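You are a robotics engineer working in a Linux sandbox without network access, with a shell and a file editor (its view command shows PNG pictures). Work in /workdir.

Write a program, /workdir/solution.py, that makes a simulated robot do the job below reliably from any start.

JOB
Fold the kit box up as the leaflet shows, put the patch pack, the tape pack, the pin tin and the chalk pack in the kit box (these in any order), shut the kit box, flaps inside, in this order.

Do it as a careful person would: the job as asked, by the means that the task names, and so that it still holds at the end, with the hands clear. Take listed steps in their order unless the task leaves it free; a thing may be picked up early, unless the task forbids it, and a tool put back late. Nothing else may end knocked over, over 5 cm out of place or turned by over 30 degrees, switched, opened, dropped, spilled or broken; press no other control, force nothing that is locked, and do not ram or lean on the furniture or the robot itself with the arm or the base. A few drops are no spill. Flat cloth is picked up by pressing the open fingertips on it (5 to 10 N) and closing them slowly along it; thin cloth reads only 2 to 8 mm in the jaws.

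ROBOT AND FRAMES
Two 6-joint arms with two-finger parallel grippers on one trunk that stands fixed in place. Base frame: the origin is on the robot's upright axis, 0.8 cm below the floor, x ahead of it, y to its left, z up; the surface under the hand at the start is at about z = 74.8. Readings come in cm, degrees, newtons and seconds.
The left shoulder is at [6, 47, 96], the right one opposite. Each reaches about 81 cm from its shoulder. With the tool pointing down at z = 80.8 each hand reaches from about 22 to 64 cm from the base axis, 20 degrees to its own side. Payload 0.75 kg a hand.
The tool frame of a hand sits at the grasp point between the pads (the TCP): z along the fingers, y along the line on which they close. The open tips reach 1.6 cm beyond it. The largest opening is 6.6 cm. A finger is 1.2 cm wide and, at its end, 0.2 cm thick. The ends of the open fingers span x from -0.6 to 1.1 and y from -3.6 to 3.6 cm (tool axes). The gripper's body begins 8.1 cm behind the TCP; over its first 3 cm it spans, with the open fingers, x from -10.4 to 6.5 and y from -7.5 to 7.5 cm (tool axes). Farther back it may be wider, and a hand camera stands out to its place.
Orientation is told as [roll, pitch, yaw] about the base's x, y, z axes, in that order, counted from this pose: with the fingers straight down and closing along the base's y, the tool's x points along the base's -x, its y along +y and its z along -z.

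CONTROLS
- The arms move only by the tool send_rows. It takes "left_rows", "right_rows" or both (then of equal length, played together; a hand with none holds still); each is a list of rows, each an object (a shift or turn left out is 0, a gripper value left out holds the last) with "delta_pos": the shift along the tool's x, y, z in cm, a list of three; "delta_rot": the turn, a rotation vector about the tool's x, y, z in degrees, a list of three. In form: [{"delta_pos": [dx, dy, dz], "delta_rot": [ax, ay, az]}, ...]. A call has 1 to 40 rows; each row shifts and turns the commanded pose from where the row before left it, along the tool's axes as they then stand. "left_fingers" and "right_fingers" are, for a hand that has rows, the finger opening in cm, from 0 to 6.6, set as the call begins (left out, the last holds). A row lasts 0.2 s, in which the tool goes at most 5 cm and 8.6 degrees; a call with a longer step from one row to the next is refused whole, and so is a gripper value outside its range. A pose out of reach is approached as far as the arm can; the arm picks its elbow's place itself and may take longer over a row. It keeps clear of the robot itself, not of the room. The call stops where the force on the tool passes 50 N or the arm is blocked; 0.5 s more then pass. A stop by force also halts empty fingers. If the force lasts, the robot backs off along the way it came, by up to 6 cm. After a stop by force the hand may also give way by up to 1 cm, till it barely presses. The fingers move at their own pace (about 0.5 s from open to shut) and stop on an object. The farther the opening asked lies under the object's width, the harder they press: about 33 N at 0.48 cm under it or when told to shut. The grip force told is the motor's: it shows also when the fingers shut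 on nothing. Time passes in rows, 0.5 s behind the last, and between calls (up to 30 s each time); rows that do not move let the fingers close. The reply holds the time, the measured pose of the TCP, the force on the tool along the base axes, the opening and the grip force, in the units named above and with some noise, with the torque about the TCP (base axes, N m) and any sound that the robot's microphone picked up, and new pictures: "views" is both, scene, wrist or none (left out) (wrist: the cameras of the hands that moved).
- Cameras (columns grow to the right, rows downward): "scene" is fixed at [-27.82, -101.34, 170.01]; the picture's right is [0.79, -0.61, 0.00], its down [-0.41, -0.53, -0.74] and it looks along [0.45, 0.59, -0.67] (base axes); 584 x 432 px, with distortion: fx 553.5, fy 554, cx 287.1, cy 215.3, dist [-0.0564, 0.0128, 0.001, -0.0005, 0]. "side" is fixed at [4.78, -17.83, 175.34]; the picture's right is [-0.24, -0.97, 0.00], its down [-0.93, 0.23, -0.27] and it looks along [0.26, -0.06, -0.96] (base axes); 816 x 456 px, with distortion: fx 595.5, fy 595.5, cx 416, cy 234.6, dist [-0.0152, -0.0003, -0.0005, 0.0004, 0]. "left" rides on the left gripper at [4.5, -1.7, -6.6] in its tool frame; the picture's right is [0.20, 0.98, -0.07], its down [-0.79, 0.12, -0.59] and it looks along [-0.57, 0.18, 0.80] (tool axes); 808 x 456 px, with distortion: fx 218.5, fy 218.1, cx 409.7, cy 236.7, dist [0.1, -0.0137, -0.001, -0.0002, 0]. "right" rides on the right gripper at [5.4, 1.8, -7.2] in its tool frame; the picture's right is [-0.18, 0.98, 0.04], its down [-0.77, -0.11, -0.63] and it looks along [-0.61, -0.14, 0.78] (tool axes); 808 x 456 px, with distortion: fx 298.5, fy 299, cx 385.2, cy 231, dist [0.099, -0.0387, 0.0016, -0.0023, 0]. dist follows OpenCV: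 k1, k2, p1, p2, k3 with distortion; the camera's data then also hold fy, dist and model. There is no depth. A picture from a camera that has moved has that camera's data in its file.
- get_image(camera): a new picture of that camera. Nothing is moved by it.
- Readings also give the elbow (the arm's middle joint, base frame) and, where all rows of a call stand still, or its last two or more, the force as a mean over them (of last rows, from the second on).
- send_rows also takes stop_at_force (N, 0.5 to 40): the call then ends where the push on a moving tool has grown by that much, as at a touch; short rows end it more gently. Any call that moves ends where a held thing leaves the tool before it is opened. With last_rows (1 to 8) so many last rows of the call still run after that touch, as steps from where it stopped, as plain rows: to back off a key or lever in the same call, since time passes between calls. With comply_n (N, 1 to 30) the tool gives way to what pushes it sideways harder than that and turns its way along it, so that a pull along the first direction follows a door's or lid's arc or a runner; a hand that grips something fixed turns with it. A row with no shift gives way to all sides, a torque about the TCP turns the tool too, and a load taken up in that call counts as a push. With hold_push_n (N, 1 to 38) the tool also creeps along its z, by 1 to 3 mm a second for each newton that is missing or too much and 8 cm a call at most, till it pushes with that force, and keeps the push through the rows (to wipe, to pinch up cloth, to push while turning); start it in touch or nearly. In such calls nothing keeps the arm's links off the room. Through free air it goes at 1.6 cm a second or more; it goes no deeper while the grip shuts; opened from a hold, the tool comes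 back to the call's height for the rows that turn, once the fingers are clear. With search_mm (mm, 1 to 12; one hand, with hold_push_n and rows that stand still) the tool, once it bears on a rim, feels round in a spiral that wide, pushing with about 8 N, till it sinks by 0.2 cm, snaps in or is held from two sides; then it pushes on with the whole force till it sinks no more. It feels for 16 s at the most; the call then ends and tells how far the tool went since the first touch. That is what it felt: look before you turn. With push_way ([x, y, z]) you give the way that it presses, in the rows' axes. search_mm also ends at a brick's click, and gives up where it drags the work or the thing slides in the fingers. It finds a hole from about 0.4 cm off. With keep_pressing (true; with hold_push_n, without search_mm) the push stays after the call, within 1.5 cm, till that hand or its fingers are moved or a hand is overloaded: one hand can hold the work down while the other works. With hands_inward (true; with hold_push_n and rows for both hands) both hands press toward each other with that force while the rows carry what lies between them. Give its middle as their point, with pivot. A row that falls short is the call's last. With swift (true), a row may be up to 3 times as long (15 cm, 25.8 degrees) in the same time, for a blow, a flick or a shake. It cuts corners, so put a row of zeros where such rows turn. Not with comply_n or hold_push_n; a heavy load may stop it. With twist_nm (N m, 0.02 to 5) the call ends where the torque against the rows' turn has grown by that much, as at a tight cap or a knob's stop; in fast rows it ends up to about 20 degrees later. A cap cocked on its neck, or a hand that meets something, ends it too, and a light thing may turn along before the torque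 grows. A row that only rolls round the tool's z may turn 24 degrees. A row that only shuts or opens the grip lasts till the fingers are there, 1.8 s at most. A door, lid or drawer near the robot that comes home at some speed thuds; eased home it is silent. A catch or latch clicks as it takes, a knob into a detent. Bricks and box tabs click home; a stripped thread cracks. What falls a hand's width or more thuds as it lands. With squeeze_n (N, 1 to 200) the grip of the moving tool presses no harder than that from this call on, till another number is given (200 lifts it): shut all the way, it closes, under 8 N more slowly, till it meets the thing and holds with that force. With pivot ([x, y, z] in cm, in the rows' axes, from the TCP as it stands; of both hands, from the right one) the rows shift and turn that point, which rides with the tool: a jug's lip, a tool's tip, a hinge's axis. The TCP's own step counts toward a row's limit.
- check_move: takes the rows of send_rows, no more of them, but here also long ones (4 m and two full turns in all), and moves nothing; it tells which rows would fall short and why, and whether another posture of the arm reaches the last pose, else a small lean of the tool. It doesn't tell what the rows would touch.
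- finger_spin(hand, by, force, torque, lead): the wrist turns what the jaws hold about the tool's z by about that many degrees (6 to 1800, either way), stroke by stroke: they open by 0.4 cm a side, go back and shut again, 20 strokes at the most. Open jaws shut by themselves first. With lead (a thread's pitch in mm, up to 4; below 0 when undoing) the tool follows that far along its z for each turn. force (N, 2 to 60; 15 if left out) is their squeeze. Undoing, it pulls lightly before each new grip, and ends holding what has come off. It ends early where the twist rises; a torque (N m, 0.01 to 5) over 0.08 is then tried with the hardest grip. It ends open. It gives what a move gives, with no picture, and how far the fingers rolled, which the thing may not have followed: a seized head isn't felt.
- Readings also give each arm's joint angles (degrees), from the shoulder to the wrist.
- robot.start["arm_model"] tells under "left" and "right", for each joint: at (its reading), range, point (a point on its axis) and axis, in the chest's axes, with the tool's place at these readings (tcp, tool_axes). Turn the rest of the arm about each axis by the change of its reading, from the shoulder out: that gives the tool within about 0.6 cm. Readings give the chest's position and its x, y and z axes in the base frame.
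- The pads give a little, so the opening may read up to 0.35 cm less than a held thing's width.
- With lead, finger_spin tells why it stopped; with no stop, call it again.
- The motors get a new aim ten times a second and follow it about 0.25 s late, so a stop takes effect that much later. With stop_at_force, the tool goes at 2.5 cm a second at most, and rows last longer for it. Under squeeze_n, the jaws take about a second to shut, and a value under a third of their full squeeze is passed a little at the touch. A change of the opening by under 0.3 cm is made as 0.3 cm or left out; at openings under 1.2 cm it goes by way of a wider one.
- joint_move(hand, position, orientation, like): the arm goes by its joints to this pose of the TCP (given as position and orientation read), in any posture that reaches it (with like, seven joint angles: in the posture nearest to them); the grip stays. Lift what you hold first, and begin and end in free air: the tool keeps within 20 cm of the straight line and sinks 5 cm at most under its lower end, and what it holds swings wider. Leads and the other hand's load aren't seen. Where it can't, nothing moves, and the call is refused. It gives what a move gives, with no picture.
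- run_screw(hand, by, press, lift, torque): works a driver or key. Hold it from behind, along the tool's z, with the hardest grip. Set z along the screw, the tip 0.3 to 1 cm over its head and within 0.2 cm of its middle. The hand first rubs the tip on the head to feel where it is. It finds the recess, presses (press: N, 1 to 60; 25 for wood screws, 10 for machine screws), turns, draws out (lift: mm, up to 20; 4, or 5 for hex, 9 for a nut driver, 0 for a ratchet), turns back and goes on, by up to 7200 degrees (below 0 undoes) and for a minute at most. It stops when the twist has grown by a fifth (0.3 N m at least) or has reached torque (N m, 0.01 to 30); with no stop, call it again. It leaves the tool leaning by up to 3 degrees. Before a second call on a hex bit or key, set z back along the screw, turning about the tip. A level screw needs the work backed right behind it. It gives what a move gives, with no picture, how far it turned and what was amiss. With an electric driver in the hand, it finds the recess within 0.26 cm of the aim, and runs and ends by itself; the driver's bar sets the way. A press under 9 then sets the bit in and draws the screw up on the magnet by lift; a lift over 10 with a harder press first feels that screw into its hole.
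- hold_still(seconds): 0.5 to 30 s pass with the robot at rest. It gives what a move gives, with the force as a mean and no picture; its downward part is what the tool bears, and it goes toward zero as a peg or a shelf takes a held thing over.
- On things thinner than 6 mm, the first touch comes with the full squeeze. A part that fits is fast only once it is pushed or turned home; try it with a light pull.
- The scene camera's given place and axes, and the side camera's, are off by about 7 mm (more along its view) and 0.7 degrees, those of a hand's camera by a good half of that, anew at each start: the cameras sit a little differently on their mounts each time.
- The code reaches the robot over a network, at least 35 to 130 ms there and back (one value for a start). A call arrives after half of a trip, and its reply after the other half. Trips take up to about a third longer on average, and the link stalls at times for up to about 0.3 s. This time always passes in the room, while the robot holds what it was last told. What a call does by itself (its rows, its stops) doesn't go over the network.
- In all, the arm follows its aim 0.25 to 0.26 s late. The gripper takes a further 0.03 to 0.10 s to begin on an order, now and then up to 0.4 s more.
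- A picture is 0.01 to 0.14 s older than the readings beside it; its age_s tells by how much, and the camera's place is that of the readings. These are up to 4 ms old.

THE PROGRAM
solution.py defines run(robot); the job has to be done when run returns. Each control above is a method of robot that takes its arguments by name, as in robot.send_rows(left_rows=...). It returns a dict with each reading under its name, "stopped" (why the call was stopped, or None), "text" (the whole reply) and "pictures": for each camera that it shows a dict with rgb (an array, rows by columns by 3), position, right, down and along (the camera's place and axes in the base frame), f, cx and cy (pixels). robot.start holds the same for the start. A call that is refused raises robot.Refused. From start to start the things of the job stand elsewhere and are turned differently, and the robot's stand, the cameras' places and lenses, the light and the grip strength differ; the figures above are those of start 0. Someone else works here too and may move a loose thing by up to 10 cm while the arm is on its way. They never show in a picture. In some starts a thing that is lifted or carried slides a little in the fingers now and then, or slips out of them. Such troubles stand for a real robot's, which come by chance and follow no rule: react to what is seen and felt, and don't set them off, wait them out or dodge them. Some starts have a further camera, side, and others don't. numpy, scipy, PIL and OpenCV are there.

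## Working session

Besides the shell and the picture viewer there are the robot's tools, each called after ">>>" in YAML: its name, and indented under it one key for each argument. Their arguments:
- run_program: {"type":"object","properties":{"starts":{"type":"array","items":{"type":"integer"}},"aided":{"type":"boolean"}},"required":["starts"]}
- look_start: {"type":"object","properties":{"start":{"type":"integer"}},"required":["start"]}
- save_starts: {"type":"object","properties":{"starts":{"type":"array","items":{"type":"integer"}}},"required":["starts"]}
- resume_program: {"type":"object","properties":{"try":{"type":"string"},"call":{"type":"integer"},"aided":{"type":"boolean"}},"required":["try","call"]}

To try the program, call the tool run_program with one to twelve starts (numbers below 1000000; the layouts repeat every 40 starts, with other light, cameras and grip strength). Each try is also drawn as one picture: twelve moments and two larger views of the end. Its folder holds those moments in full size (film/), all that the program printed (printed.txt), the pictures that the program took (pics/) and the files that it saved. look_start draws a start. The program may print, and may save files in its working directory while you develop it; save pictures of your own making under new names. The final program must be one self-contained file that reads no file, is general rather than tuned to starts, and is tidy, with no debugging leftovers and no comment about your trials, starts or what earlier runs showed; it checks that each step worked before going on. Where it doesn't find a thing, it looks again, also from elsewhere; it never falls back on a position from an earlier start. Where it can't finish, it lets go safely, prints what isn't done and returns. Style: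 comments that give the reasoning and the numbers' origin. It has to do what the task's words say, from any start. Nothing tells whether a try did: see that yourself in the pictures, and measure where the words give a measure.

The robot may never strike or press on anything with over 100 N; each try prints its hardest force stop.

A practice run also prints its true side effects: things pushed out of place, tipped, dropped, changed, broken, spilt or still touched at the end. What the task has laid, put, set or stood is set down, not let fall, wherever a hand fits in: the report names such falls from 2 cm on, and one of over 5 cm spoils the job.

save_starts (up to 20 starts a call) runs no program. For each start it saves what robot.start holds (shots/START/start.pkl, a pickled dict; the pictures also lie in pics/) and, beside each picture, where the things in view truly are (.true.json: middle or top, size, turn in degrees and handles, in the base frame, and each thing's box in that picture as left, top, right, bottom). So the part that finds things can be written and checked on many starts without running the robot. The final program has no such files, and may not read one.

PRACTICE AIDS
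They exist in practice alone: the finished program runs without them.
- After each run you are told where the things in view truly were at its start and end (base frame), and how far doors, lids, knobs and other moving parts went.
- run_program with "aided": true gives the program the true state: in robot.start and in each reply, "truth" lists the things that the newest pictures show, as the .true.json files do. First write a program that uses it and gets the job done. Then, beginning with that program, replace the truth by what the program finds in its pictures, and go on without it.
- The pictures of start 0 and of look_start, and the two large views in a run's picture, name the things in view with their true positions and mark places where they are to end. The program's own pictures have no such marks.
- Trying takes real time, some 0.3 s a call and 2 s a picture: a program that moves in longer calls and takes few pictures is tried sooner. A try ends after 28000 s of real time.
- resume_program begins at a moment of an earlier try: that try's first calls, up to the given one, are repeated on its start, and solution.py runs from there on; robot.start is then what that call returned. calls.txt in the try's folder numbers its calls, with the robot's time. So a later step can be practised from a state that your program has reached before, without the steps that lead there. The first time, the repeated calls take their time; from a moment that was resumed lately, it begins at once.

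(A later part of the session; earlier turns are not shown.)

```bash
cd /workdir; cat src/p1.py
```

```text
"""Fold the kit box, pack the four things and shut the lid with its flaps inside.

Lengths are in cm, angles in degrees (joint vectors in radians), forces in N.
A pose is (point, axes); a hand's point lies midway between its fingertips.

The box frame has its origin on the table under the middle of the floor panel,
Y towards the front wall and X towards the side wall that is farther from the robot.

Three properties of the card shape every step:
  * A crease keeps about 0.6 of the largest angle it was held at, so a panel that
    has to stand upright is bent to about 150 degrees first.
  * Card edges stick on the fingers (friction about 1.3), so a finger follows the
    arc of the panel that it moves and is never meant to slide on it.
  * The blank slides under a fraction of a newton, so a finger always holds it down.
"""
from collections import namedtuple
from functools import cached_property
from itertools import combinations, product

import cv2
import numpy as np
from scipy import ndimage
from scipy.spatial import cKDTree
from scipy.spatial.distance import cdist
from scipy.spatial.transform import Rotation

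HANDS = ("left", "right")
EX, EY, UP = np.eye(3)
OPEN = 6.6


class Setback(Exception):
    """A step did not go as it should; it can be tried again after a new look."""


class OutOfReach(Setback):
    """An arm cannot get where it should; the same way would fail again."""


class Undone(Exception):
    """The card has sprung back, so that the step before has to be done again."""


# ---------------------------------------------------------------- geometry

def cos(degrees):
    return np.cos(np.radians(degrees))


def sin(degrees):
    return np.sin(np.radians(degrees))


def norm(v):
    return np.linalg.norm(v, axis=-1)


def unit(v):
    v = np.asarray(v, float)
    return v / (norm(v)[..., None] + 1e-12)


def other(hand):
    return HANDS[hand == "left"]


def about(index, radians):
    """Rotation matrices about the x, y or z axis (index 0, 1, 2), for any array of angles."""
    i, j = (index + 1) % 3, (index + 2) % 3
    R = np.zeros(np.shape(radians) + (3, 3))
    R[..., index, index] = 1
    R[..., i, i] = R[..., j, j] = np.cos(radians)
    R[..., j, i] = np.sin(radians)
    R[..., i, j] = -R[..., j, i]
    return R


def turn(axis, degrees):
    return cv2.Rodrigues(np.radians(degrees) * np.asarray(axis, float))[0]


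def frame(z, y):
    """Tool axes with the fingers along z, closing as nearly as possible along y."""
    z = unit(z)
    y = unit(y - z * np.dot(y, z))
    return np.column_stack([np.cross(y, z), y, z])


def turn_between(a, b):
    """Rotation vector from pose a to pose b, in a's axes and in degrees."""
    return np.degrees(Rotation.from_matrix(a[1].T @ b[1]).as_rotvec())


def blend(a, b, t):
    return a[0] + (b[0] - a[0]) * t, a[1] @ turn(turn_between(a, b), t)


def steps_between(a, b, shift, degrees):
    return max(1, int(np.ceil(max(norm(b[0] - a[0]) / shift, norm(turn_between(a, b)) / degrees))))


def shifted(pose, by):
    return pose[0] + by, pose[1]


def wrapped(degrees, period=360):
    return (degrees + period / 2) % period - period / 2


# ---------------------------------------------------------------- the arms

# Link geometry, as robot.start["arm_model"] gives it.
SHOULDER = {"left": np.array([6.0, 47.0, 96.0]), "right": np.array([6.0, -47.0, 96.0])}
UPPER_ARM, FOREARM, WRIST_TO_TIP, TCP_TO_TIP = 30.585, 30.0, 21.63, 1.65
UPPER_ARM_CRANK = np.radians(11.23)
FLANGE = np.array([[0, 0, 1.0], [0, 1, 0], [-1, 0, 0]])
POINTING_DOWN = np.diag([-1.0, 1.0, -1.0])
READING_SIGN = {"left": np.array([-1, 1, 1, -1, 1, -1]), "right": np.ones(6)}

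# Working range of the joints: a little inside their limits, the hand 20 cm or more from its shoulder,
# and the wrist bent by 12 degrees or more, since its two rolls swing wildly when it is straight.
JOINT_LOW = np.array([-100, -95, 5, -110, 12, -172])
JOINT_HIGH = np.array([100, 68, 152, 110, 123, 172])

# How far each joint trails its command, identified from commanded against read angles:
# degrees per N m of outer load, degrees per N m of own weight, and the friction band.
JOINT_GIVE = np.array([0.8, 0.15, 0.12, 0.85, 0.32, 3.5])
JOINT_SAG = np.array([0, -0.152, -0.114, -0.75, -0.3, 0])
JOINT_BAND = np.array([0.1, 0.166, 0.38, 0.18, 0.23, 0.2])
JOINT_BAND_PER_LOAD = np.array([0, 0.094, 0, 0, 0, 0])

# Spheres (x, y, z, radius; tool axes, from the fingertips) that cover the gripper's body:
# finger rail, bracket on the -x side, camera on the +x side, motor and wrist.
BODY = np.array([
    (0, 5.5, -11.5, 2.2), (0, -5.5, -11.5, 2.2), (0, 2.2, -12, 2.7), (0, -2.2, -12, 2.7),
    (-8.7, 0, -13.3, 2.9), (-5, 0, -14, 2.3), (5, 1.4, -8.8, 1.5), (5, -1.4, -8.8, 1.5),
    (3, 0, -11.5, 2.0), (0, 0, -16.5, 3.2), (0, 0, -21.6, 3.6)])


def hand_spheres(opening):
    """BODY followed by spheres along the two tapered fingers."""
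    fingers = [(0, side * (opening / 2 + out), z, radius) for side in (1, -1)
               for out, z, radius in ((0.9, -8, 1.9), (0.7, -5, 1.7), (0.3, -2, 0.9))]
    return np.vstack([BODY, fingers])


def carried_by(pose, points):
    """Points given in the axes of a pose (or of an array of poses), in the outer frame."""
    return pose[0][..., None, :] + points[..., :3] @ np.swapaxes(pose[1], -1, -2)


def chain(hand, q):
    """The hand's pose, and a point on each joint's axis with that axis."""
    waist = about(2, q[0])
    elbow = SHOULDER[hand] + (waist @ about(1, q[1] + UPPER_ARM_CRANK))[:, 2] * UPPER_ARM
    forearm = waist @ about(1, q[1] + q[2] - np.pi / 2)
    wrist = elbow + forearm[:, 0] * FOREARM
    rolled = forearm @ about(0, q[3])
    axes = rolled @ about(1, q[4]) @ about(0, q[5]) @ FLANGE
    points = np.array([SHOULDER[hand], SHOULDER[hand], elbow, wrist, wrist, wrist])
    lines = np.array([UP, waist[:, 1], waist[:, 1], forearm[:, 0], rolled[:, 1], axes[:, 2]])
    return (wrist + axes[:, 2] * WRIST_TO_TIP, axes), points, lines


def forward(hand, q):
    return chain(hand, q)[0]


def inverse(hand, pose):
    """Joint angles for a pose (or an array of poses), and the room left in cm.

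    The room is negative out of reach; 4 degrees to a joint's limit count as 1 cm.
    """
    point, axes = pose
    wrist = point - axes[..., 2] * WRIST_TO_TIP - SHOULDER[hand]
    out, span = norm(wrist[..., :2]), norm(wrist)
    waist = np.arctan2(wrist[..., 1], wrist[..., 0])
    corner = (UPPER_ARM ** 2 + span ** 2 - FOREARM ** 2) / (2 * UPPER_ARM * span)
    lean = np.arctan2(out, wrist[..., 2]) - np.arccos(np.clip(corner, -1, 1))
    dip = np.arctan2(UPPER_ARM * np.cos(lean) - wrist[..., 2], out - UPPER_ARM * np.sin(lean))
    M = about(1, -dip) @ about(2, -waist) @ axes @ FLANGE.T
    shoulder = lean - UPPER_ARM_CRANK
    q = np.stack([waist, shoulder, dip - shoulder + np.pi / 2,
                  np.arctan2(M[..., 1, 0], -M[..., 2, 0]), np.arccos(np.clip(M[..., 0, 0], -1, 1)),
                  np.arctan2(M[..., 0, 1], M[..., 0, 2])], axis=-1)
    to_limits = np.minimum(np.degrees(q) - JOINT_LOW, JOINT_HIGH - np.degrees(q)).min(axis=-1)
    return q, np.minimum(to_limits / 4, UPPER_ARM + FOREARM - 0.6 - span)


def weight_torques(pose, points, lines):
    """Torque (N m) of the arm's own weight about each joint, from three lumped masses."""
    lumps = ((1, 0.8, 0.3 * points[1] + 0.7 * points[2]),
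             (2, 0.75, 0.4 * points[2] + 0.6 * points[3]),
             (5, 0.75, points[3] + pose[1] @ [-1, 0, 8]))
    torques = np.zeros(6)
    for last, mass, centre in lumps:
        torques[:last + 1] += force_torques(centre, -UP * mass * 9.81, points, lines)[:last + 1]
    return torques


def force_torques(at, force, points, lines):
    return np.sum(np.cross((at - points) / 100, force) * lines, axis=1)


def read_pose(reply, hand):
    axes = Rotation.from_euler("xyz", reply[hand + "_orientation"], degrees=True).as_matrix()
    axes = axes @ POINTING_DOWN
    return reply[hand + "_position"] + axes[:, 2] * TCP_TO_TIP, axes


def tool_centre(pose):
    return shifted(pose, -pose[1][:, 2] * TCP_TO_TIP)


class Arm:
    """One arm's calibration, and the command that makes its soft joints end up at their aim."""

    def __init__(self, hand, reply):
        self.hand = hand
        self.offset = np.zeros(6)            # true joint angles minus read ones
        self.mount = camera_mount(reply, hand)
        self.mat_colours = []                # the mat as this arm's camera has shown it so far
        self.sent = read_pose(reply, hand)   # the pose that the robot was last told
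        self.q = inverse(hand, self.sent)[0]  # the joint readings aimed at
        self.way = np.zeros(6)               # direction in which each joint last moved
        self.trim = np.zeros(6)              # degrees added after a look at the readings
        self.force = np.zeros(3)             # force that the fingertips are to exert
        self.shut = False                    # whether the fingers were last told to shut

    def pose(self):
        return forward(self.hand, self.q + self.offset)

    def solve(self, pose):
        q, room = inverse(self.hand, pose)
        if room < -0.5:
            raise OutOfReach(f"a pose is out of the {self.hand} hand's reach")
        return q - self.offset

    def command_for(self, q):
        """Aim at q and return the pose to send: q plus sag, friction band and load."""
        change = np.degrees(q - self.q)
        self.q = q
        if not self.force[2]:   # on the table, a jump across the band would change the push by 15 N
            self.way = np.clip(self.way + change / 0.1, -1, 1)
        self.trim *= np.exp(-np.abs(change).max() / 15)
        pose, points, lines = chain(self.hand, q)
        weight = weight_torques(pose, points, lines)
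        lag = (JOINT_SAG * weight + self.way * (JOINT_BAND + JOINT_BAND_PER_LOAD * np.abs(weight))
               + JOINT_GIVE * force_torques(pose[0], self.force, points, lines) + self.trim)
        return forward(self.hand, q + np.radians(lag))


class Drive:
    """Moves both hands through true poses, and keeps the latest readings."""

    def __init__(self, robot):
        self.robot = robot
        self.reply = robot.start
        self.arms = {hand: Arm(hand, robot.start) for hand in HANDS}
        self.clicks = 0

    def aim(self, hand):
        return self.arms[hand].pose()

    def joints(self, hand):
        return inverse(hand, read_pose(self.reply, hand))[0]

    def at(self, hand):
        return forward(hand, self.joints(hand) + self.arms[hand].offset)

    def opening(self, hand):
        return self.reply[hand + "_opening"]

    def push(self, hand):
        return self.reply[hand + "_wrist_force"][2]

    def held_up(self, hand):
        return self.at(hand)[0][2] - self.aim(hand)[0][2]

    def take(self, reply):
        self.reply = reply
        self.clicks += sum(line.count("click") for line in reply["text"].split("\n")
                           if line.startswith("heard"))

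    def wait(self, seconds):
        self.take(self.robot.hold_still(seconds=seconds))

    def play(self, tracks, **options):
        """Run joint tracks of equal length, cut into rows of legal size and calls of 40."""
        rows = {hand: [] for hand in tracks}
        for hand, arm in self.arms.items():
            arm.shut = options.get(hand + "_fingers", not arm.shut) == 0
        for qs in zip(*tracks.values()):
            legs = {hand: (self.arms[hand].sent, self.arms[hand].command_for(q))
                    for hand, q in zip(tracks, qs)}
            count = max(steps_between(a, b, 4.5, 8.4) for a, b in legs.values())
            for hand, (a, b) in legs.items():
                poses = [tool_centre(blend(a, b, i / count)) for i in range(count + 1)]
                rows[hand] += [{"delta_pos": (p[1].T @ (n[0] - p[0])).tolist(),
                                "delta_rot": turn_between(p, n).tolist()}
                               for p, n in zip(poses, poses[1:])]
                self.arms[hand].sent = b
        for first in range(0, max(map(len, rows.values())), 40):
            part = {hand + "_rows": rows[hand][first:first + 40] for hand in tracks}
            self.take(self.robot.send_rows(**part, **options))
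            if self.reply["stopped"]:
                return self.after_stop(tracks, options)
            if "out of reach" in self.reply["text"]:   # the robot has dropped the rows that were left
                for hand in tracks:
                    self.start_from_readings(hand)
                    self.resend(hand)
                raise OutOfReach("a move fell short")

    def after_stop(self, tracks, options):
        """The robot takes card between half-open jaws for a held thing; then the move just goes on."""
        aims = {hand: (arm.q, arm.force) for hand, arm in self.arms.items()}
        for hand in HANDS:
            self.start_from_readings(hand)
        why = self.reply["stopped"]
        if "left the tool" not in why or any(self.arms[hand].shut for hand in HANDS if hand + " hand" in why):
            raise Setback(f"the move was {why}")
        leader = next(iter(tracks))
        left = len(tracks[leader]) - norm(tracks[leader] - self.joints(leader)).argmin()
        for hand, (_, force) in aims.items():
            self.arms[hand].force = force
        self.play({hand: tracks.get(hand, [aims[hand][0]] * left)[-left:] for hand in HANDS}, **options)

    def start_from_readings(self, hand):
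        """After a stop the robot holds the pose that it has got to."""
        arm = self.arms[hand]
        arm.force, arm.way, arm.trim = np.zeros(3), np.zeros(6), np.zeros(6)
        arm.q = self.joints(hand)
        arm.sent = arm.command_for(arm.q)

    def move_both(self, paths, step=2.5, degrees=6.5, still=0, **options):
        """Go straight through lists of poses, at most step cm and so many degrees a row."""
        paths = {hand: [self.aim(hand)] + path for hand, path in paths.items()}
        tracks = {hand: [] for hand in paths}
        for legs in zip(*(zip(path, path[1:]) for path in paths.values())):
            count = max(steps_between(a, b, step, degrees) for a, b in legs)
            for hand, (a, b) in zip(paths, legs):
                tracks[hand] += [self.arms[hand].solve(blend(a, b, (i + 1) / count))
                                 for i in range(count)]
        self.play({hand: track + track[-1:] * still for hand, track in tracks.items()}, **options)

    def move(self, hand, *poses, fingers=None, **options):
        if fingers is not None:
            options[hand + "_fingers"] = float(np.clip(fingers, 0, OPEN))
        self.move_both({hand: list(poses) or [self.aim(hand)]}, **options)

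    def rise(self, hand, height, backing=0):
        """Take the load off the fingertips and go up as far as the arm reaches; a tilted hand may also back off."""
        self.arms[hand].force = np.zeros(3)
        way = UP - backing * self.aim(hand)[1][:, 2] * (1, 1, 0)
        poses = [shifted(self.aim(hand), way * h) for h in np.linspace(0, height, 5)]
        self.move(hand, *[p for p in poses if inverse(hand, p)[1] > -0.5], step=4)

    def settle(self, hand, most=1.2):
        """Read what the lag model has missed, so that the next move makes up for it."""
        arm = self.arms[hand]
        miss = norm(self.at(hand)[0] - arm.pose()[0])
        if miss > most:
            raise Setback(f"the {hand} hand is held {miss:.1f} cm off its aim")
        arm.trim += 0.7 * np.degrees(arm.q - self.joints(hand))

    def keep_push(self, hand, newtons):
        """Correct the downward push of the next move by what the last reading lacks."""
        force = self.arms[hand].force
        force[2] = np.clip(force[2] - 0.7 * (newtons - self.push(hand)), -2 * newtons, 0)

    def press(self, hand, pose, newtons):
        """From just above a surface: line up, touch down and bear on it."""
        self.move(hand, shifted(pose, UP * 0.7))
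        self.settle(hand)
        self.move(hand, pose, step=0.35)
        self.arms[hand].force = -UP * 0.7 * newtons
        for _ in range(4):
            self.move(hand)
            if self.push(hand) > 0.85 * newtons:
                return
            self.keep_push(hand, newtons)
        if self.push(hand) < 0.5 * newtons:
            raise Setback(f"the {hand} hand found nothing to press on")

    def resend(self, hand):
        """Rows are relative, so tell the robot the absolute pose again whenever it is safe."""
        arm = self.arms[hand]
        point, axes = tool_centre(arm.sent)
        angles = Rotation.from_matrix(axes @ POINTING_DOWN).as_euler("xyz", degrees=True)
        posture = np.insert(np.degrees(arm.q) * READING_SIGN[hand], 2, 0)
        try:
            self.take(self.robot.joint_move(
                hand=hand, position=point.tolist(), orientation=angles.tolist(), like=posture.tolist()))
        except self.robot.Refused:
            pass
        if norm(self.at(hand)[0] - arm.pose()[0]) > 2.5:
            self.start_from_readings(hand)
            raise Setback(f"the {hand} hand did not get where it was sent")
```

```bash
cd /workdir; cat src/p8.py src/p9.py
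```

```text
# ---------------------------------------------------------------- carrying the things

SQUEEZE = 9   # holds the heaviest pack many times over and leaves no mark on it

Transfer = namedtuple("Transfer", "hand pick width path target strain")


def grasps(name, thing):
    """Grips (hand, its pose in the thing's axes, those axes, width, dislike).

    Tilting the hand along the pads adds up to 15 cm of reach. If that is not enough
    it leans a further 12 degrees away from its shoulder, which the pads can take up.
    """
    length, width = SIZES[name]
    for hand, spin, roll in product(HANDS, (0, 30, 60) if name == "pin tin" else (0,), (0, 180, 90, 270)):
        along, across = (width, length) if roll % 180 else (length, width)
        bearing = bearing_from(hand, thing.middle) - thing.heading - spin
        for tilt, lean in product((0, 15, -15, 30, -30, 42, -42), (0, 12)) if across < 6 else ():
            level = turn(UP, roll) @ turn(EY, tilt) @ POINTING_DOWN
            nearer_end = -level[:, 2] * (1, 1, 0) * 0.2 * along * (abs(tilt) > 40 and name != "pin tin")
            grip = (UP * (1.1 + 0.03 * lean) + level[:, 2] * 0.7 + nearer_end,
                    turn([sin(bearing), -cos(bearing), 0], lean) @ level)
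            yield hand, grip, turn(UP, thing.heading + spin), across, 4 * (1 - cos(tilt)) + lean


def before_pick(pick):
    """From here the thing shows between the open fingers."""
    return shifted(pick, UP * 2 - pick[1][:, 2] * 7)


class Carrier:
    """Plans and makes the move of one thing to the best of some targets (x, y, heading)."""

    def __init__(self, job, name, targets, level, dislike):
        self.job, self.scene, self.name = job, job.scene, name
        self.targets, self.level, self.dislike = targets, level, dislike

    def hand_strain(self, others, hand, poses, opening):
        spheres = hand_spheres(opening)
        centres = carried_by(poses, spheres)
        loose, fixed = ((gaps - spheres[:, 3]).min(axis=-1)
                        for gaps in (others.query(centres)[0], self.scene.room.gap(centres)))
        return strain(inverse(hand, poses)[1] + 0.5) + strain(2 * loose + 2.4) + strain(fixed + 1.5)

    def path(self, others, hand, start, goal, width):
        """A way on which the thing stays level, and low in case it slips: 3 cm up unless it must climb."""
        held = (self.scene.things[self.name].cloud() - start[0]) @ start[1]
        spheres = np.vstack([hand_spheres(width), np.column_stack([held, np.full(len(held), 1.3)])])
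        heights = np.array([3.2, 7.2, 11, 16, 22])
        swing = Rotation.from_matrix(goal[1] @ start[1].T).as_rotvec()[2]
        for way_round in (swing, swing - np.copysign(2 * np.pi, swing)):
            share = np.linspace(0, 1, 3 + int(max(norm(goal[0] - start[0]) / 1.5, abs(way_round) * 8)))
            points = start[0] + np.outer(share, goal[0] - start[0])
            axes = about(2, way_round * share) @ start[1]
            centres = carried_by((points, axes), spheres) + UP * heights[:, None, None, None]
            gaps = np.minimum(others.query(centres)[0], self.scene.room.gap(centres)) - spheres[:, 3]
            lowest = np.minimum(gaps.min(axis=-1), 0).argmax(axis=0)
            points += np.outer(ndimage.maximum_filter1d(heights[lowest], 5), UP)
            q, room = inverse(hand, (points, axes))
            if room.min() > -0.3 and np.abs(np.diff(q, axis=0)).max() < 0.6:
                return list(zip(points, axes)) + [goal]
        return None

    def plan(self):
        others, picks, pairs = self.scene.card_and_things(without=self.name), [], []
        thing = self.scene.things[self.name]
        for hand, grip, lying, width, dislike in grasps(self.name, thing):
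            pick = thing.middle + lying @ grip[0], lying @ grip[1]
            detour = min(norm(inverse(hand, pick)[0] - self.job.drive.arms[hand].q), 0.6)
            cost = max(self.hand_strain(others, hand, pose, min(width + 2, OPEN)) for pose in (pick, before_pick(pick)))
            picks.append((cost + dislike + 4 * detour, hand, pick, grip, width))
        origins, turns = place_pose(self.targets, self.level)
        for cost, hand, pick, grip, width in sorted(picks, key=lambda p: p[0])[:16]:
            goals = origins + turns @ grip[0], turns @ grip[1]
            leaving = [self.hand_strain(others, hand, shifted(goals, UP * lift), width + 0.6) for lift in (0, 5, 9)]
            costs = cost + self.dislike + np.max(leaving, axis=0)
            pairs += [Transfer(hand, pick, width, (goals[0][i], goals[1][i]), self.targets[i], costs[i])
                      for i in np.argsort(costs)[:2]]
        for pair in sorted(pairs, key=lambda p: p.strain):
            path = self.path(others, pair.hand, pair.pick, pair.path, pair.width)
            if path:
                return pair._replace(path=path)
        raise Setback(f"no way was found to carry the {self.name}")

    def close_in(self):
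        """Look from right before the thing till it lies where it was last seen."""
        for _ in range(4):
            plan, before = self.plan(), self.scene.things[self.name]
            self.job.pilot.make_room(plan.hand)
            view = self.job.pilot.view_from(plan.hand, before_pick(plan.pick))
            if not self.scene.find([view], self.name, within=12):
                self.job.look_for(self.name)
            if norm(self.scene.things[self.name].middle - before.middle) < 1.5:
                break
        return self.plan()

    def run(self):
        drive, (hand, pick, width, path, target, _) = self.job.drive, self.close_in()
        self.job.pilot.make_room(hand)
        self.job.pilot.travel(hand, before_pick(pick), min(width + 2, OPEN))
        self.job.pilot.at_work.add(hand)
        drive.move(hand, shifted(pick, UP * 2.6))
        drive.settle(hand)
        drive.move(hand, pick, step=0.5)
        if drive.at(hand)[0][2] > pick[0][2] + 0.7:
            raise Setback(f"a finger came down on the {self.name}")
        drive.move(hand, fingers=0, squeeze_n=SQUEEZE, still=5)
        if abs(drive.opening(hand) - width) > 0.9:
            raise Setback(f"the {self.name} is not properly between the fingers")
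        try:
            self.carry(hand, path, width)
        except Setback:
            self.turn_back(hand, [pick, *path[:-1]], width)
            raise
        drive.move(hand, fingers=drive.opening(hand) + 0.8, still=3)
        self.scene.things[self.name] = Thing(np.append(target[:2], self.level), target[2], *SIZES[self.name])

    def carry(self, hand, path, width):
        drive = self.job.drive

        def take_it(*poses, **options):
            drive.move(hand, *poses, **options)
            if drive.opening(hand) < width - 1.5:
                raise Setback(f"the {self.name} slipped out")

        take_it(path[0], step=2, still=2)
        take_it(*path[1:-1], step=2, views="wrist")
        self.job.check_place(View(drive, hand))
        take_it(shifted(path[-1], UP * 2.8))
        drive.settle(hand)
        take_it(path[-1], step=0.5)
        if drive.at(hand)[0][2] > path[-1][0][2] + 1:
            raise Setback(f"the {self.name} came down on something")

    def turn_back(self, hand, path, width):
        """Return the thing to where it lay; if it has slipped out, note where to look for it."""
        drive = self.job.drive
        drive.wait(1)
        here = drive.at(hand)[0]
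        if drive.opening(hand) < width - 1.5:
            fallen = np.append(here[:2], self.scene.box.table)
            self.scene.things[self.name] = self.scene.things[self.name]._replace(middle=fallen)
        else:
            nearest = np.argmin([norm(point - here) for point, _ in path])
            drive.move(hand, *path[nearest::-1], step=1)


def reach_down(hand, points):
    return inverse(hand, (points, POINTING_DOWN))[1]


def set_aside(job, name, ground_now, ground_later):
    """Put a thing off the ground that is needed, where the left hand can take it from straight above.

    Ground that is needed later will do as a stage, at the price of another move.
    """
    scene, thing = job.scene, job.scene.things[name]
    spots = map_grid(2, scene.box.table).reshape(-1, 3)
    gaps = scene.room.inside(spots), scene.room.gap(spots + UP), scene.card_and_things(without=name).query(spots)[0]
    now, later = (strain(2 * (cKDTree(ground).query(spots)[0] - thing.radius - BERTH))
                  for ground in (ground_now, ground_later))
    dislike = (sum(strain(1.5 * (gap - thing.radius)) for gap in gaps) + now + np.minimum(later, 8)
               + strain(reach_down("left", spots) + 1) + norm(spots - thing.middle) / 10)
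    best = np.unique([np.argsort(dislike + strain(reach_down(hand, spots) + 4))[:90] for hand in HANDS])
    targets = np.array([(*spots[i, :2], heading) for i in best for heading in range(0, 360, 30)])
    Carrier(job, name, targets, scene.box.table, np.repeat(dislike[best], 12)).run()


class Pack(Step):
    """Set a thing down in its quarter of the box, or as near to that as there is room."""
    rounds = 2
    # The floor that is left when 1 cm is kept free for the wings and 2 cm for the tuck flap's swing.
    LOW, HIGH = np.array([-7.4, -6.6]), np.array([7.4, 5.4])

    def __init__(self, thing, slot):
        self.name, self.thing, self.slot = f"packing the {thing}", thing, np.array(slot)

    def roles(self, angles):
        return [[Part("left", None, [(np.append(self.slot[:2], 1), slanted(-8, roll))], 4) for roll in (90, 180, 270)]]

    def overhang(self, points):
        return np.maximum(self.LOW - points[..., :2], points[..., :2] - self.HIGH).max(axis=(-1, -2))

    def shortfall(self, scene):
        return 99 * (self.thing not in scene.packed)

    def run(self, job, _):
        if self.thing not in job.scene.things:
            job.look_for(self.thing)
        box, offsets = job.box, np.arange(-9, 9.1, 0.75)
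        slots = self.slot + np.array(list(product(offsets, offsets, (0, 90, 180, 270))))
        outlines = carried_by(place_pose(slots, CARD), Thing(np.zeros(3), 0, *SIZES[self.thing]).cloud())
        fits = self.overhang(outlines) < 0
        slots, outlines = slots[fits], outlines[fits]
        gaps = job.scene.card_and_things(without=self.thing).query(carried_by(box.pose(), outlines[:, 1::2]))[0]
        crosswise = np.abs(sin(slots[:, 2] - self.slot[2])) * np.subtract(*SIZES[self.thing])
        dislike = 3 * norm((slots - self.slot)[:, :2]) + 3 * crosswise + 60 * np.maximum(0, 0.9 - gaps.min(axis=1))
        targets = np.column_stack([carried_by(box.pose(), slots)[:, :2], slots[:, 2] + box.place[2]])
        Carrier(job, self.thing, targets, box.table + CARD, dislike).run()
        job.let_go()
        job.scene.find(job.look(["left"]), self.thing, within=4)
        thing = job.scene.things[self.thing]
        thing = thing._replace(middle=box.to_box(thing.middle), heading=thing.heading - box.place[2])
        if self.overhang(thing.cloud()) < 1:
            del job.scene.things[self.thing]
            job.scene.packed[self.thing] = thing


# ---------------------------------------------------------------- the job

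# The leaflet's order. The sides stop at 135 degrees and the inner wall at 125; the wings are
# left springy so that they will grip the side walls; the tuck flap has to end past square.
STEPS = [
    Crease("far side", 0, peak=137, least=74), Crease("near side", 0, peak=137, least=74),
    Crease("inner", 0, peak=130, least=67),
    Ear("far", "back"), Ear("near", "back"), Ear("far", "front"), Ear("near", "front"),
    LiftFront(), RollFront(),
    Crease("near wing", -22.7, peak=105, least=50), Crease("far wing", -22.7, peak=105, least=50),
    Crease("tuck", 0, peak=172, least=96), RaiseLid(),
    # Front row first: its things are held along Y, where the back row would be in the fingers' way.
    Pack("tape pack", (-2.75, 2.9, 0)), Pack("pin tin", (4.5, 2.6, 0)),
    Pack("patch pack", (-3.0, -3.0, 0)), Pack("chalk pack", (3.7, -3.3, 90)),
    WingsIn(), Shut()]

# Fingertip x and y, tilt and heading of views that cover both arms' reach, from above the leaflet's top.
OVERVIEW = {"left": ((27, 5, 0, -10), (38, 12, 18, -20), (40, 30, 18, 0), (27, 33, 0, 10)),
            "right": ((27, -10, 0, 10), (38, -15, 18, 0), (40, -45, 12, -15), (27, -55, 0, -15), (27, -33, 0, 0))}


class Job:
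    """Goes through the steps, with a look at the box after each."""

    def __init__(self, robot):
        self.drive, self.scene = Drive(robot), Scene()
        self.box, self.pilot = self.scene.box, Pilot(self.drive, self.scene)
        self.planner, self.doubted, self.rounds = None, None, 0
        self.left_to_do, self.fetched = list(STEPS), []

    # ---- what the steps are made of

    def move(self, hand, *poses, **options):
        self.drive.move(hand, *map(self.box.to_world, poses), **options)

    def approach(self, hand, pose, fingers, height=None):
        """Go above a pose, clear of the walls, and make sure that the box is still where it was."""
        above = shifted(pose, UP * (height or 9 - pose[0][2]))
        self.pilot.make_room(hand)
        view = self.pilot.view_from(hand, self.box.to_world(above), fingers)
        self.pilot.at_work.add(hand)
        self.check_place(view)
        return view

    def check_place(self, view):
        """A close view can mislead: once a full look has borne the place out, it is not doubted again."""
        if self.doubted is None or norm(self.doubted[:2] - self.box.place[:2]) > 1.5:
            if seems_moved(view, self.box):
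                self.doubted = self.box.place
                raise Setback("the box seems to have been moved")

    def press(self, hand, pose, fingers, newtons):
        self.approach(hand, pose, fingers)
        self.drive.press(hand, self.box.to_world(pose), newtons)

    def pinch(self, hand, pose, newtons):
        self.move(hand, shifted(pose, -pose[1][:, 2] * 4.5), pose)
        self.drive.settle(hand)
        self.drive.move(hand, fingers=0, squeeze_n=newtons, still=6)
        if self.drive.opening(hand) < 0.1:
            raise Setback(f"the {hand} hand shut on nothing")

    def let_go(self, wide=False, but=None):
        """Open what grips and lift the working hands off; the lower one pins the card, so it comes last."""
        drive = self.drive
        for hand in sorted(self.pilot.at_work - {but}, key=lambda h: -drive.at(h)[0][2]):
            for backing in (0, 1.5, 3):
                try:
                    grips = drive.arms[hand].shut or drive.reply[hand + "_gripper_force"] > 3
                    if drive.opening(hand) > 0.1 and (grips or wide):
                        drive.arms[hand].force *= 0.3
                        drive.move(hand, fingers=OPEN if wide else drive.opening(hand) + 2, still=2)
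                    drive.rise(hand, max(2, self.box.table + (14 if wide else 9) - drive.aim(hand)[0][2]), backing)
                    break
                except Setback as setback:
                    print(f"  while letting go, {setback}")
        self.pilot.at_work &= {but}

    # ---- looking

    def overview(self, shift=(0, 0, 0)):
        poses = {hand: [(np.array([x, y, 110.0]) + shift, leaning(heading, tilt, heading))
                        for x, y, tilt, heading in OVERVIEW[hand]] for hand in HANDS}
        return [view for hand in HANDS for view in self.pilot.views_from(hand, poses[hand])]

    def calibrated_views(self):
        """Find the blank and calibrate both arms on it; None if its outline does not fit them all."""
        for arm in self.drive.arms.values():
            arm.offset, arm.mount = np.zeros(6), camera_mount(self.drive.robot.start, arm.hand)
        self.scene.room, self.scene.things = None, {}
        views = self.overview()
        self.box.place = np.array([38.0, -15, 0])   # middle of the search: the right arm's half of the table
        search_place([view for view in views if view.arm.hand == "right"], self.box, 24, 60)
        calibrate(views, self.box, self.drive.arms.values())
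        self.scene.map(views)
        near = UP * np.array([[10], [17], [24]])
        for hand, y, count in (("right", -16, 3), ("right", 2, 7), ("left", 5, 8)):
            poses = self.pilot.viewpoints(hand, carried_by(self.box.pose(), EY * y)[0], near)
            views += self.pilot.views_from(hand, most_varied(hand, poses, count))
        return views if calibrate(views, self.box, self.drive.arms.values()) > 0.55 else None

    def survey(self):
        """Calibrate, find the things, map the table and plan where to work."""
        views = self.calibrated_views() or self.calibrated_views()
        if not views:
            raise Setback("the flat blank was not found in the pictures")
        self.scene.find(views)
        for name in SIZES:
            if name not in self.scene.things:
                self.look_for(name)
        self.scene.map(views)
        # The blank is best moved by a standing wall: begin with the side that can be folded where it lies.
        self.left_to_do[:2] = sorted(STEPS[:2], key=lambda side: Options(
            self.scene.room, side.roles(self.box.angles), self.box.angles, side.peak).best(self.box.place)[1])
        self.planner = Planner(self.scene, self.left_to_do)

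    def views_of(self, target, hands, distance=27, slant=0):
        """A view of a point by each hand named, each from another side, and `slant` to 35 degrees more off plumb."""
        views, sights = [], []
        for hand in (other(hand) if hand in self.pilot.at_work else hand for hand in hands):
            arm = self.drive.arms[hand]
            above_fingertips = carried_by(arm.mount, np.array([0, -0.31, 1]) * distance)   # as the picture has it
            poses = self.pilot.viewpoints(hand, target, above_fingertips)
            if poses:
                ways = np.array([unit(target - point - axes @ arm.mount[0]) for point, axes in poses])
                costs = np.array([norm(inverse(hand, pose)[0] - arm.q) for pose in poses])
                off_plumb = np.degrees(np.arccos(-ways[:, 2]))
                costs += 0.14 * np.abs(off_plumb - np.clip(off_plumb, slant, slant + 35))
                costs += sum(15 * np.maximum(0, ways @ sight - cos(45)) for sight in sights)
                views += self.pilot.views_from(hand, [poses[costs.argmin()]])
                sights.append(ways[costs.argmin()])
        return views

    def look(self, hands, scans=(), slant=0):
        """Measure the box again: its place, and the creases that may have been bent."""
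        box, cloud = self.box, folded_edges(self.box.angles)[0]
        panels = [name for scan in scans for name in scan] or ["floor"]
        middles = [cloud[EDGE_PANEL == list(PANELS).index(name)].mean(axis=0) for name in panels]
        target = carried_by(box.pose(), 0.75 * np.mean(middles, axis=0))[0]
        before = box.place, dict(box.angles)
        outcomes = [(0, *before)]
        for cameras, distance, reaches, enough in (((list(hands) * 2)[:2], 27, [2.5], 0.45),
                                                   (("right", "left", "right"), 27, [2.5, 6, 13], 0.35),
                                                   (("left", "right", "left", "right"), 38, [6, 13, 20], 0.3)):
            views = self.views_of(target, cameras, distance, slant)
            for reach in reaches if views else ():
                box.place, box.angles = before[0], dict(before[1])
                outcomes.append((track(views, box, scans, reach) - reach / 200, box.place, box.angles))
            share, box.place, box.angles = max(outcomes, key=lambda outcome: outcome[0])
            if share > enough:
                return views
        box.place, box.angles = before
        raise Setback("the box is not to be made out in the pictures")

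    def look_for(self, name):
        """A thing is not where it was: look round that spot, then over the whole table."""
        last = self.scene.things.get(name)
        if last and self.scene.find(self.views_of(last.middle, HANDS), name, within=15):
            return
        if not any(self.scene.find(self.overview(shift), name) for shift in ((0, 0, 0), (2, 7, -3))):
            raise Setback(f"the {name} is nowhere to be seen")

    # ---- doing

    def clear_ground(self, step, places, lane):
        """Set aside what is in a step's way. Far things are fetched early, while no lid stands before them."""
        now, later = (self.planner.needed_ground(steps, places) for steps in ([step], self.left_to_do))
        for name, thing in sorted(self.scene.things.items(), key=lambda item: -item[1].middle[1]):
            in_the_way = (np.ptp(lane, axis=0).any() and self.planner.moving().covers(lane, thing).any()
                          or step.peak and self.planner.options[step].covers(places[:1], thing).any())
            if in_the_way or reach_down("left", thing.middle) < -1.5 and self.fetched.count(name) < 3:
                print(f"  setting the {name} aside")
                self.fetched.append(name)
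                try:
                    set_aside(self, name, now, later)
                except Setback as setback:
                    if in_the_way:
                        raise
                    print(f"  {setback}")
                self.let_go()

    def make_ready(self, step):
        """Bring the box to its place for a step."""
        places = self.planner.places(self.left_to_do)
        lane = np.linspace(self.box.place, places[0], 8)
        self.clear_ground(step, places, lane)
        if np.ptp(lane, axis=0).any():
            print(f"  moving the box to {places[0].tolist()}")
            (grip,), _ = self.planner.moving().best(lane)
            self.move_box(grip, lane)
            self.let_go()
            self.look([grip.hand])

    def move_box(self, grip, lane):
        hand, pose, drive = grip.hand, grip.poses[0], self.drive
        if grip.choice == "pinch":
            self.approach(hand, pose, 3.5)
            self.pinch(hand, pose, 25)
        else:
            self.press(hand, pose, OPEN, 14)
        path = []
        for self.box.place in lane:
            path.append(self.box.to_world(pose))
        if grip.choice == "pinch":   # 3 mm up, so that the soft arm never bears on the table
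            drive.move(hand, *[shifted(p, UP * 0.3) for p in path], path[-1], step=1, degrees=3)
            return
        for goal in path[1:]:        # friction holds the soft arm back; aim ahead by as much
            drive.keep_push(hand, 14)
            drive.move(hand, shifted(goal, (drive.aim(hand)[0] - drive.at(hand)[0]) * (1, 1, 0)), step=0.6)
        drive.move(hand, path[-1])

    def carry_out(self, step):
        """Repeat a step till a look shows it done; each extra round is judged a little more mildly."""
        self.doubted, self.rounds, setbacks = None, 0, 0
        while self.rounds < step.rounds + 4 and setbacks < step.rounds + 6:
            options, parts, went_well = self.planner.options[step], (), False
            try:
                self.make_ready(step)
                parts, _ = options.best(self.box.place)
                step.run(self, *parts)
                self.box.angles.update(step.result)
                went_well, self.rounds = True, self.rounds + 1
            except Setback as setback:
                print(f"  {setback}")
                setbacks += 1
                if isinstance(setback, OutOfReach):
                    options.shun(parts)
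            if self.pilot.at_work or not went_well:
                self.let_go(step.may_unfold, but=step.stays if went_well else None)
                self.look([part.hand for part in parts] or HANDS, step.scans, step.slant)
            if step.shortfall(self.scene) <= 2 * max(0, self.rounds - step.rounds) and (went_well or step.result):
                return
            self.let_go()
        raise Setback(f"{step.name} did not succeed")

    def run(self):
        self.survey()
        lapses = 0
        while self.left_to_do:
            print(self.left_to_do[0].name)
            try:
                self.carry_out(self.left_to_do[0])
                last = self.left_to_do.pop(0)
            except Undone:
                lapses += 1
                self.left_to_do.insert(0, last)
                if lapses > 3:
                    raise


def run(robot):
    job = Job(robot)
    try:
        job.run()
        print("The kit box is folded, packed and shut.")
    except Exception as trouble:   # whatever it is, the hands have to let go
        print(f"Stopped: {trouble}. Not done: {'; '.join(step.name for step in job.left_to_do)}.")
    job.let_go()
    for hand in HANDS:
        try:
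            job.pilot.park(hand)
        except Setback as setback:
            print(f"The {hand} hand stays where it is: {setback}.")
```

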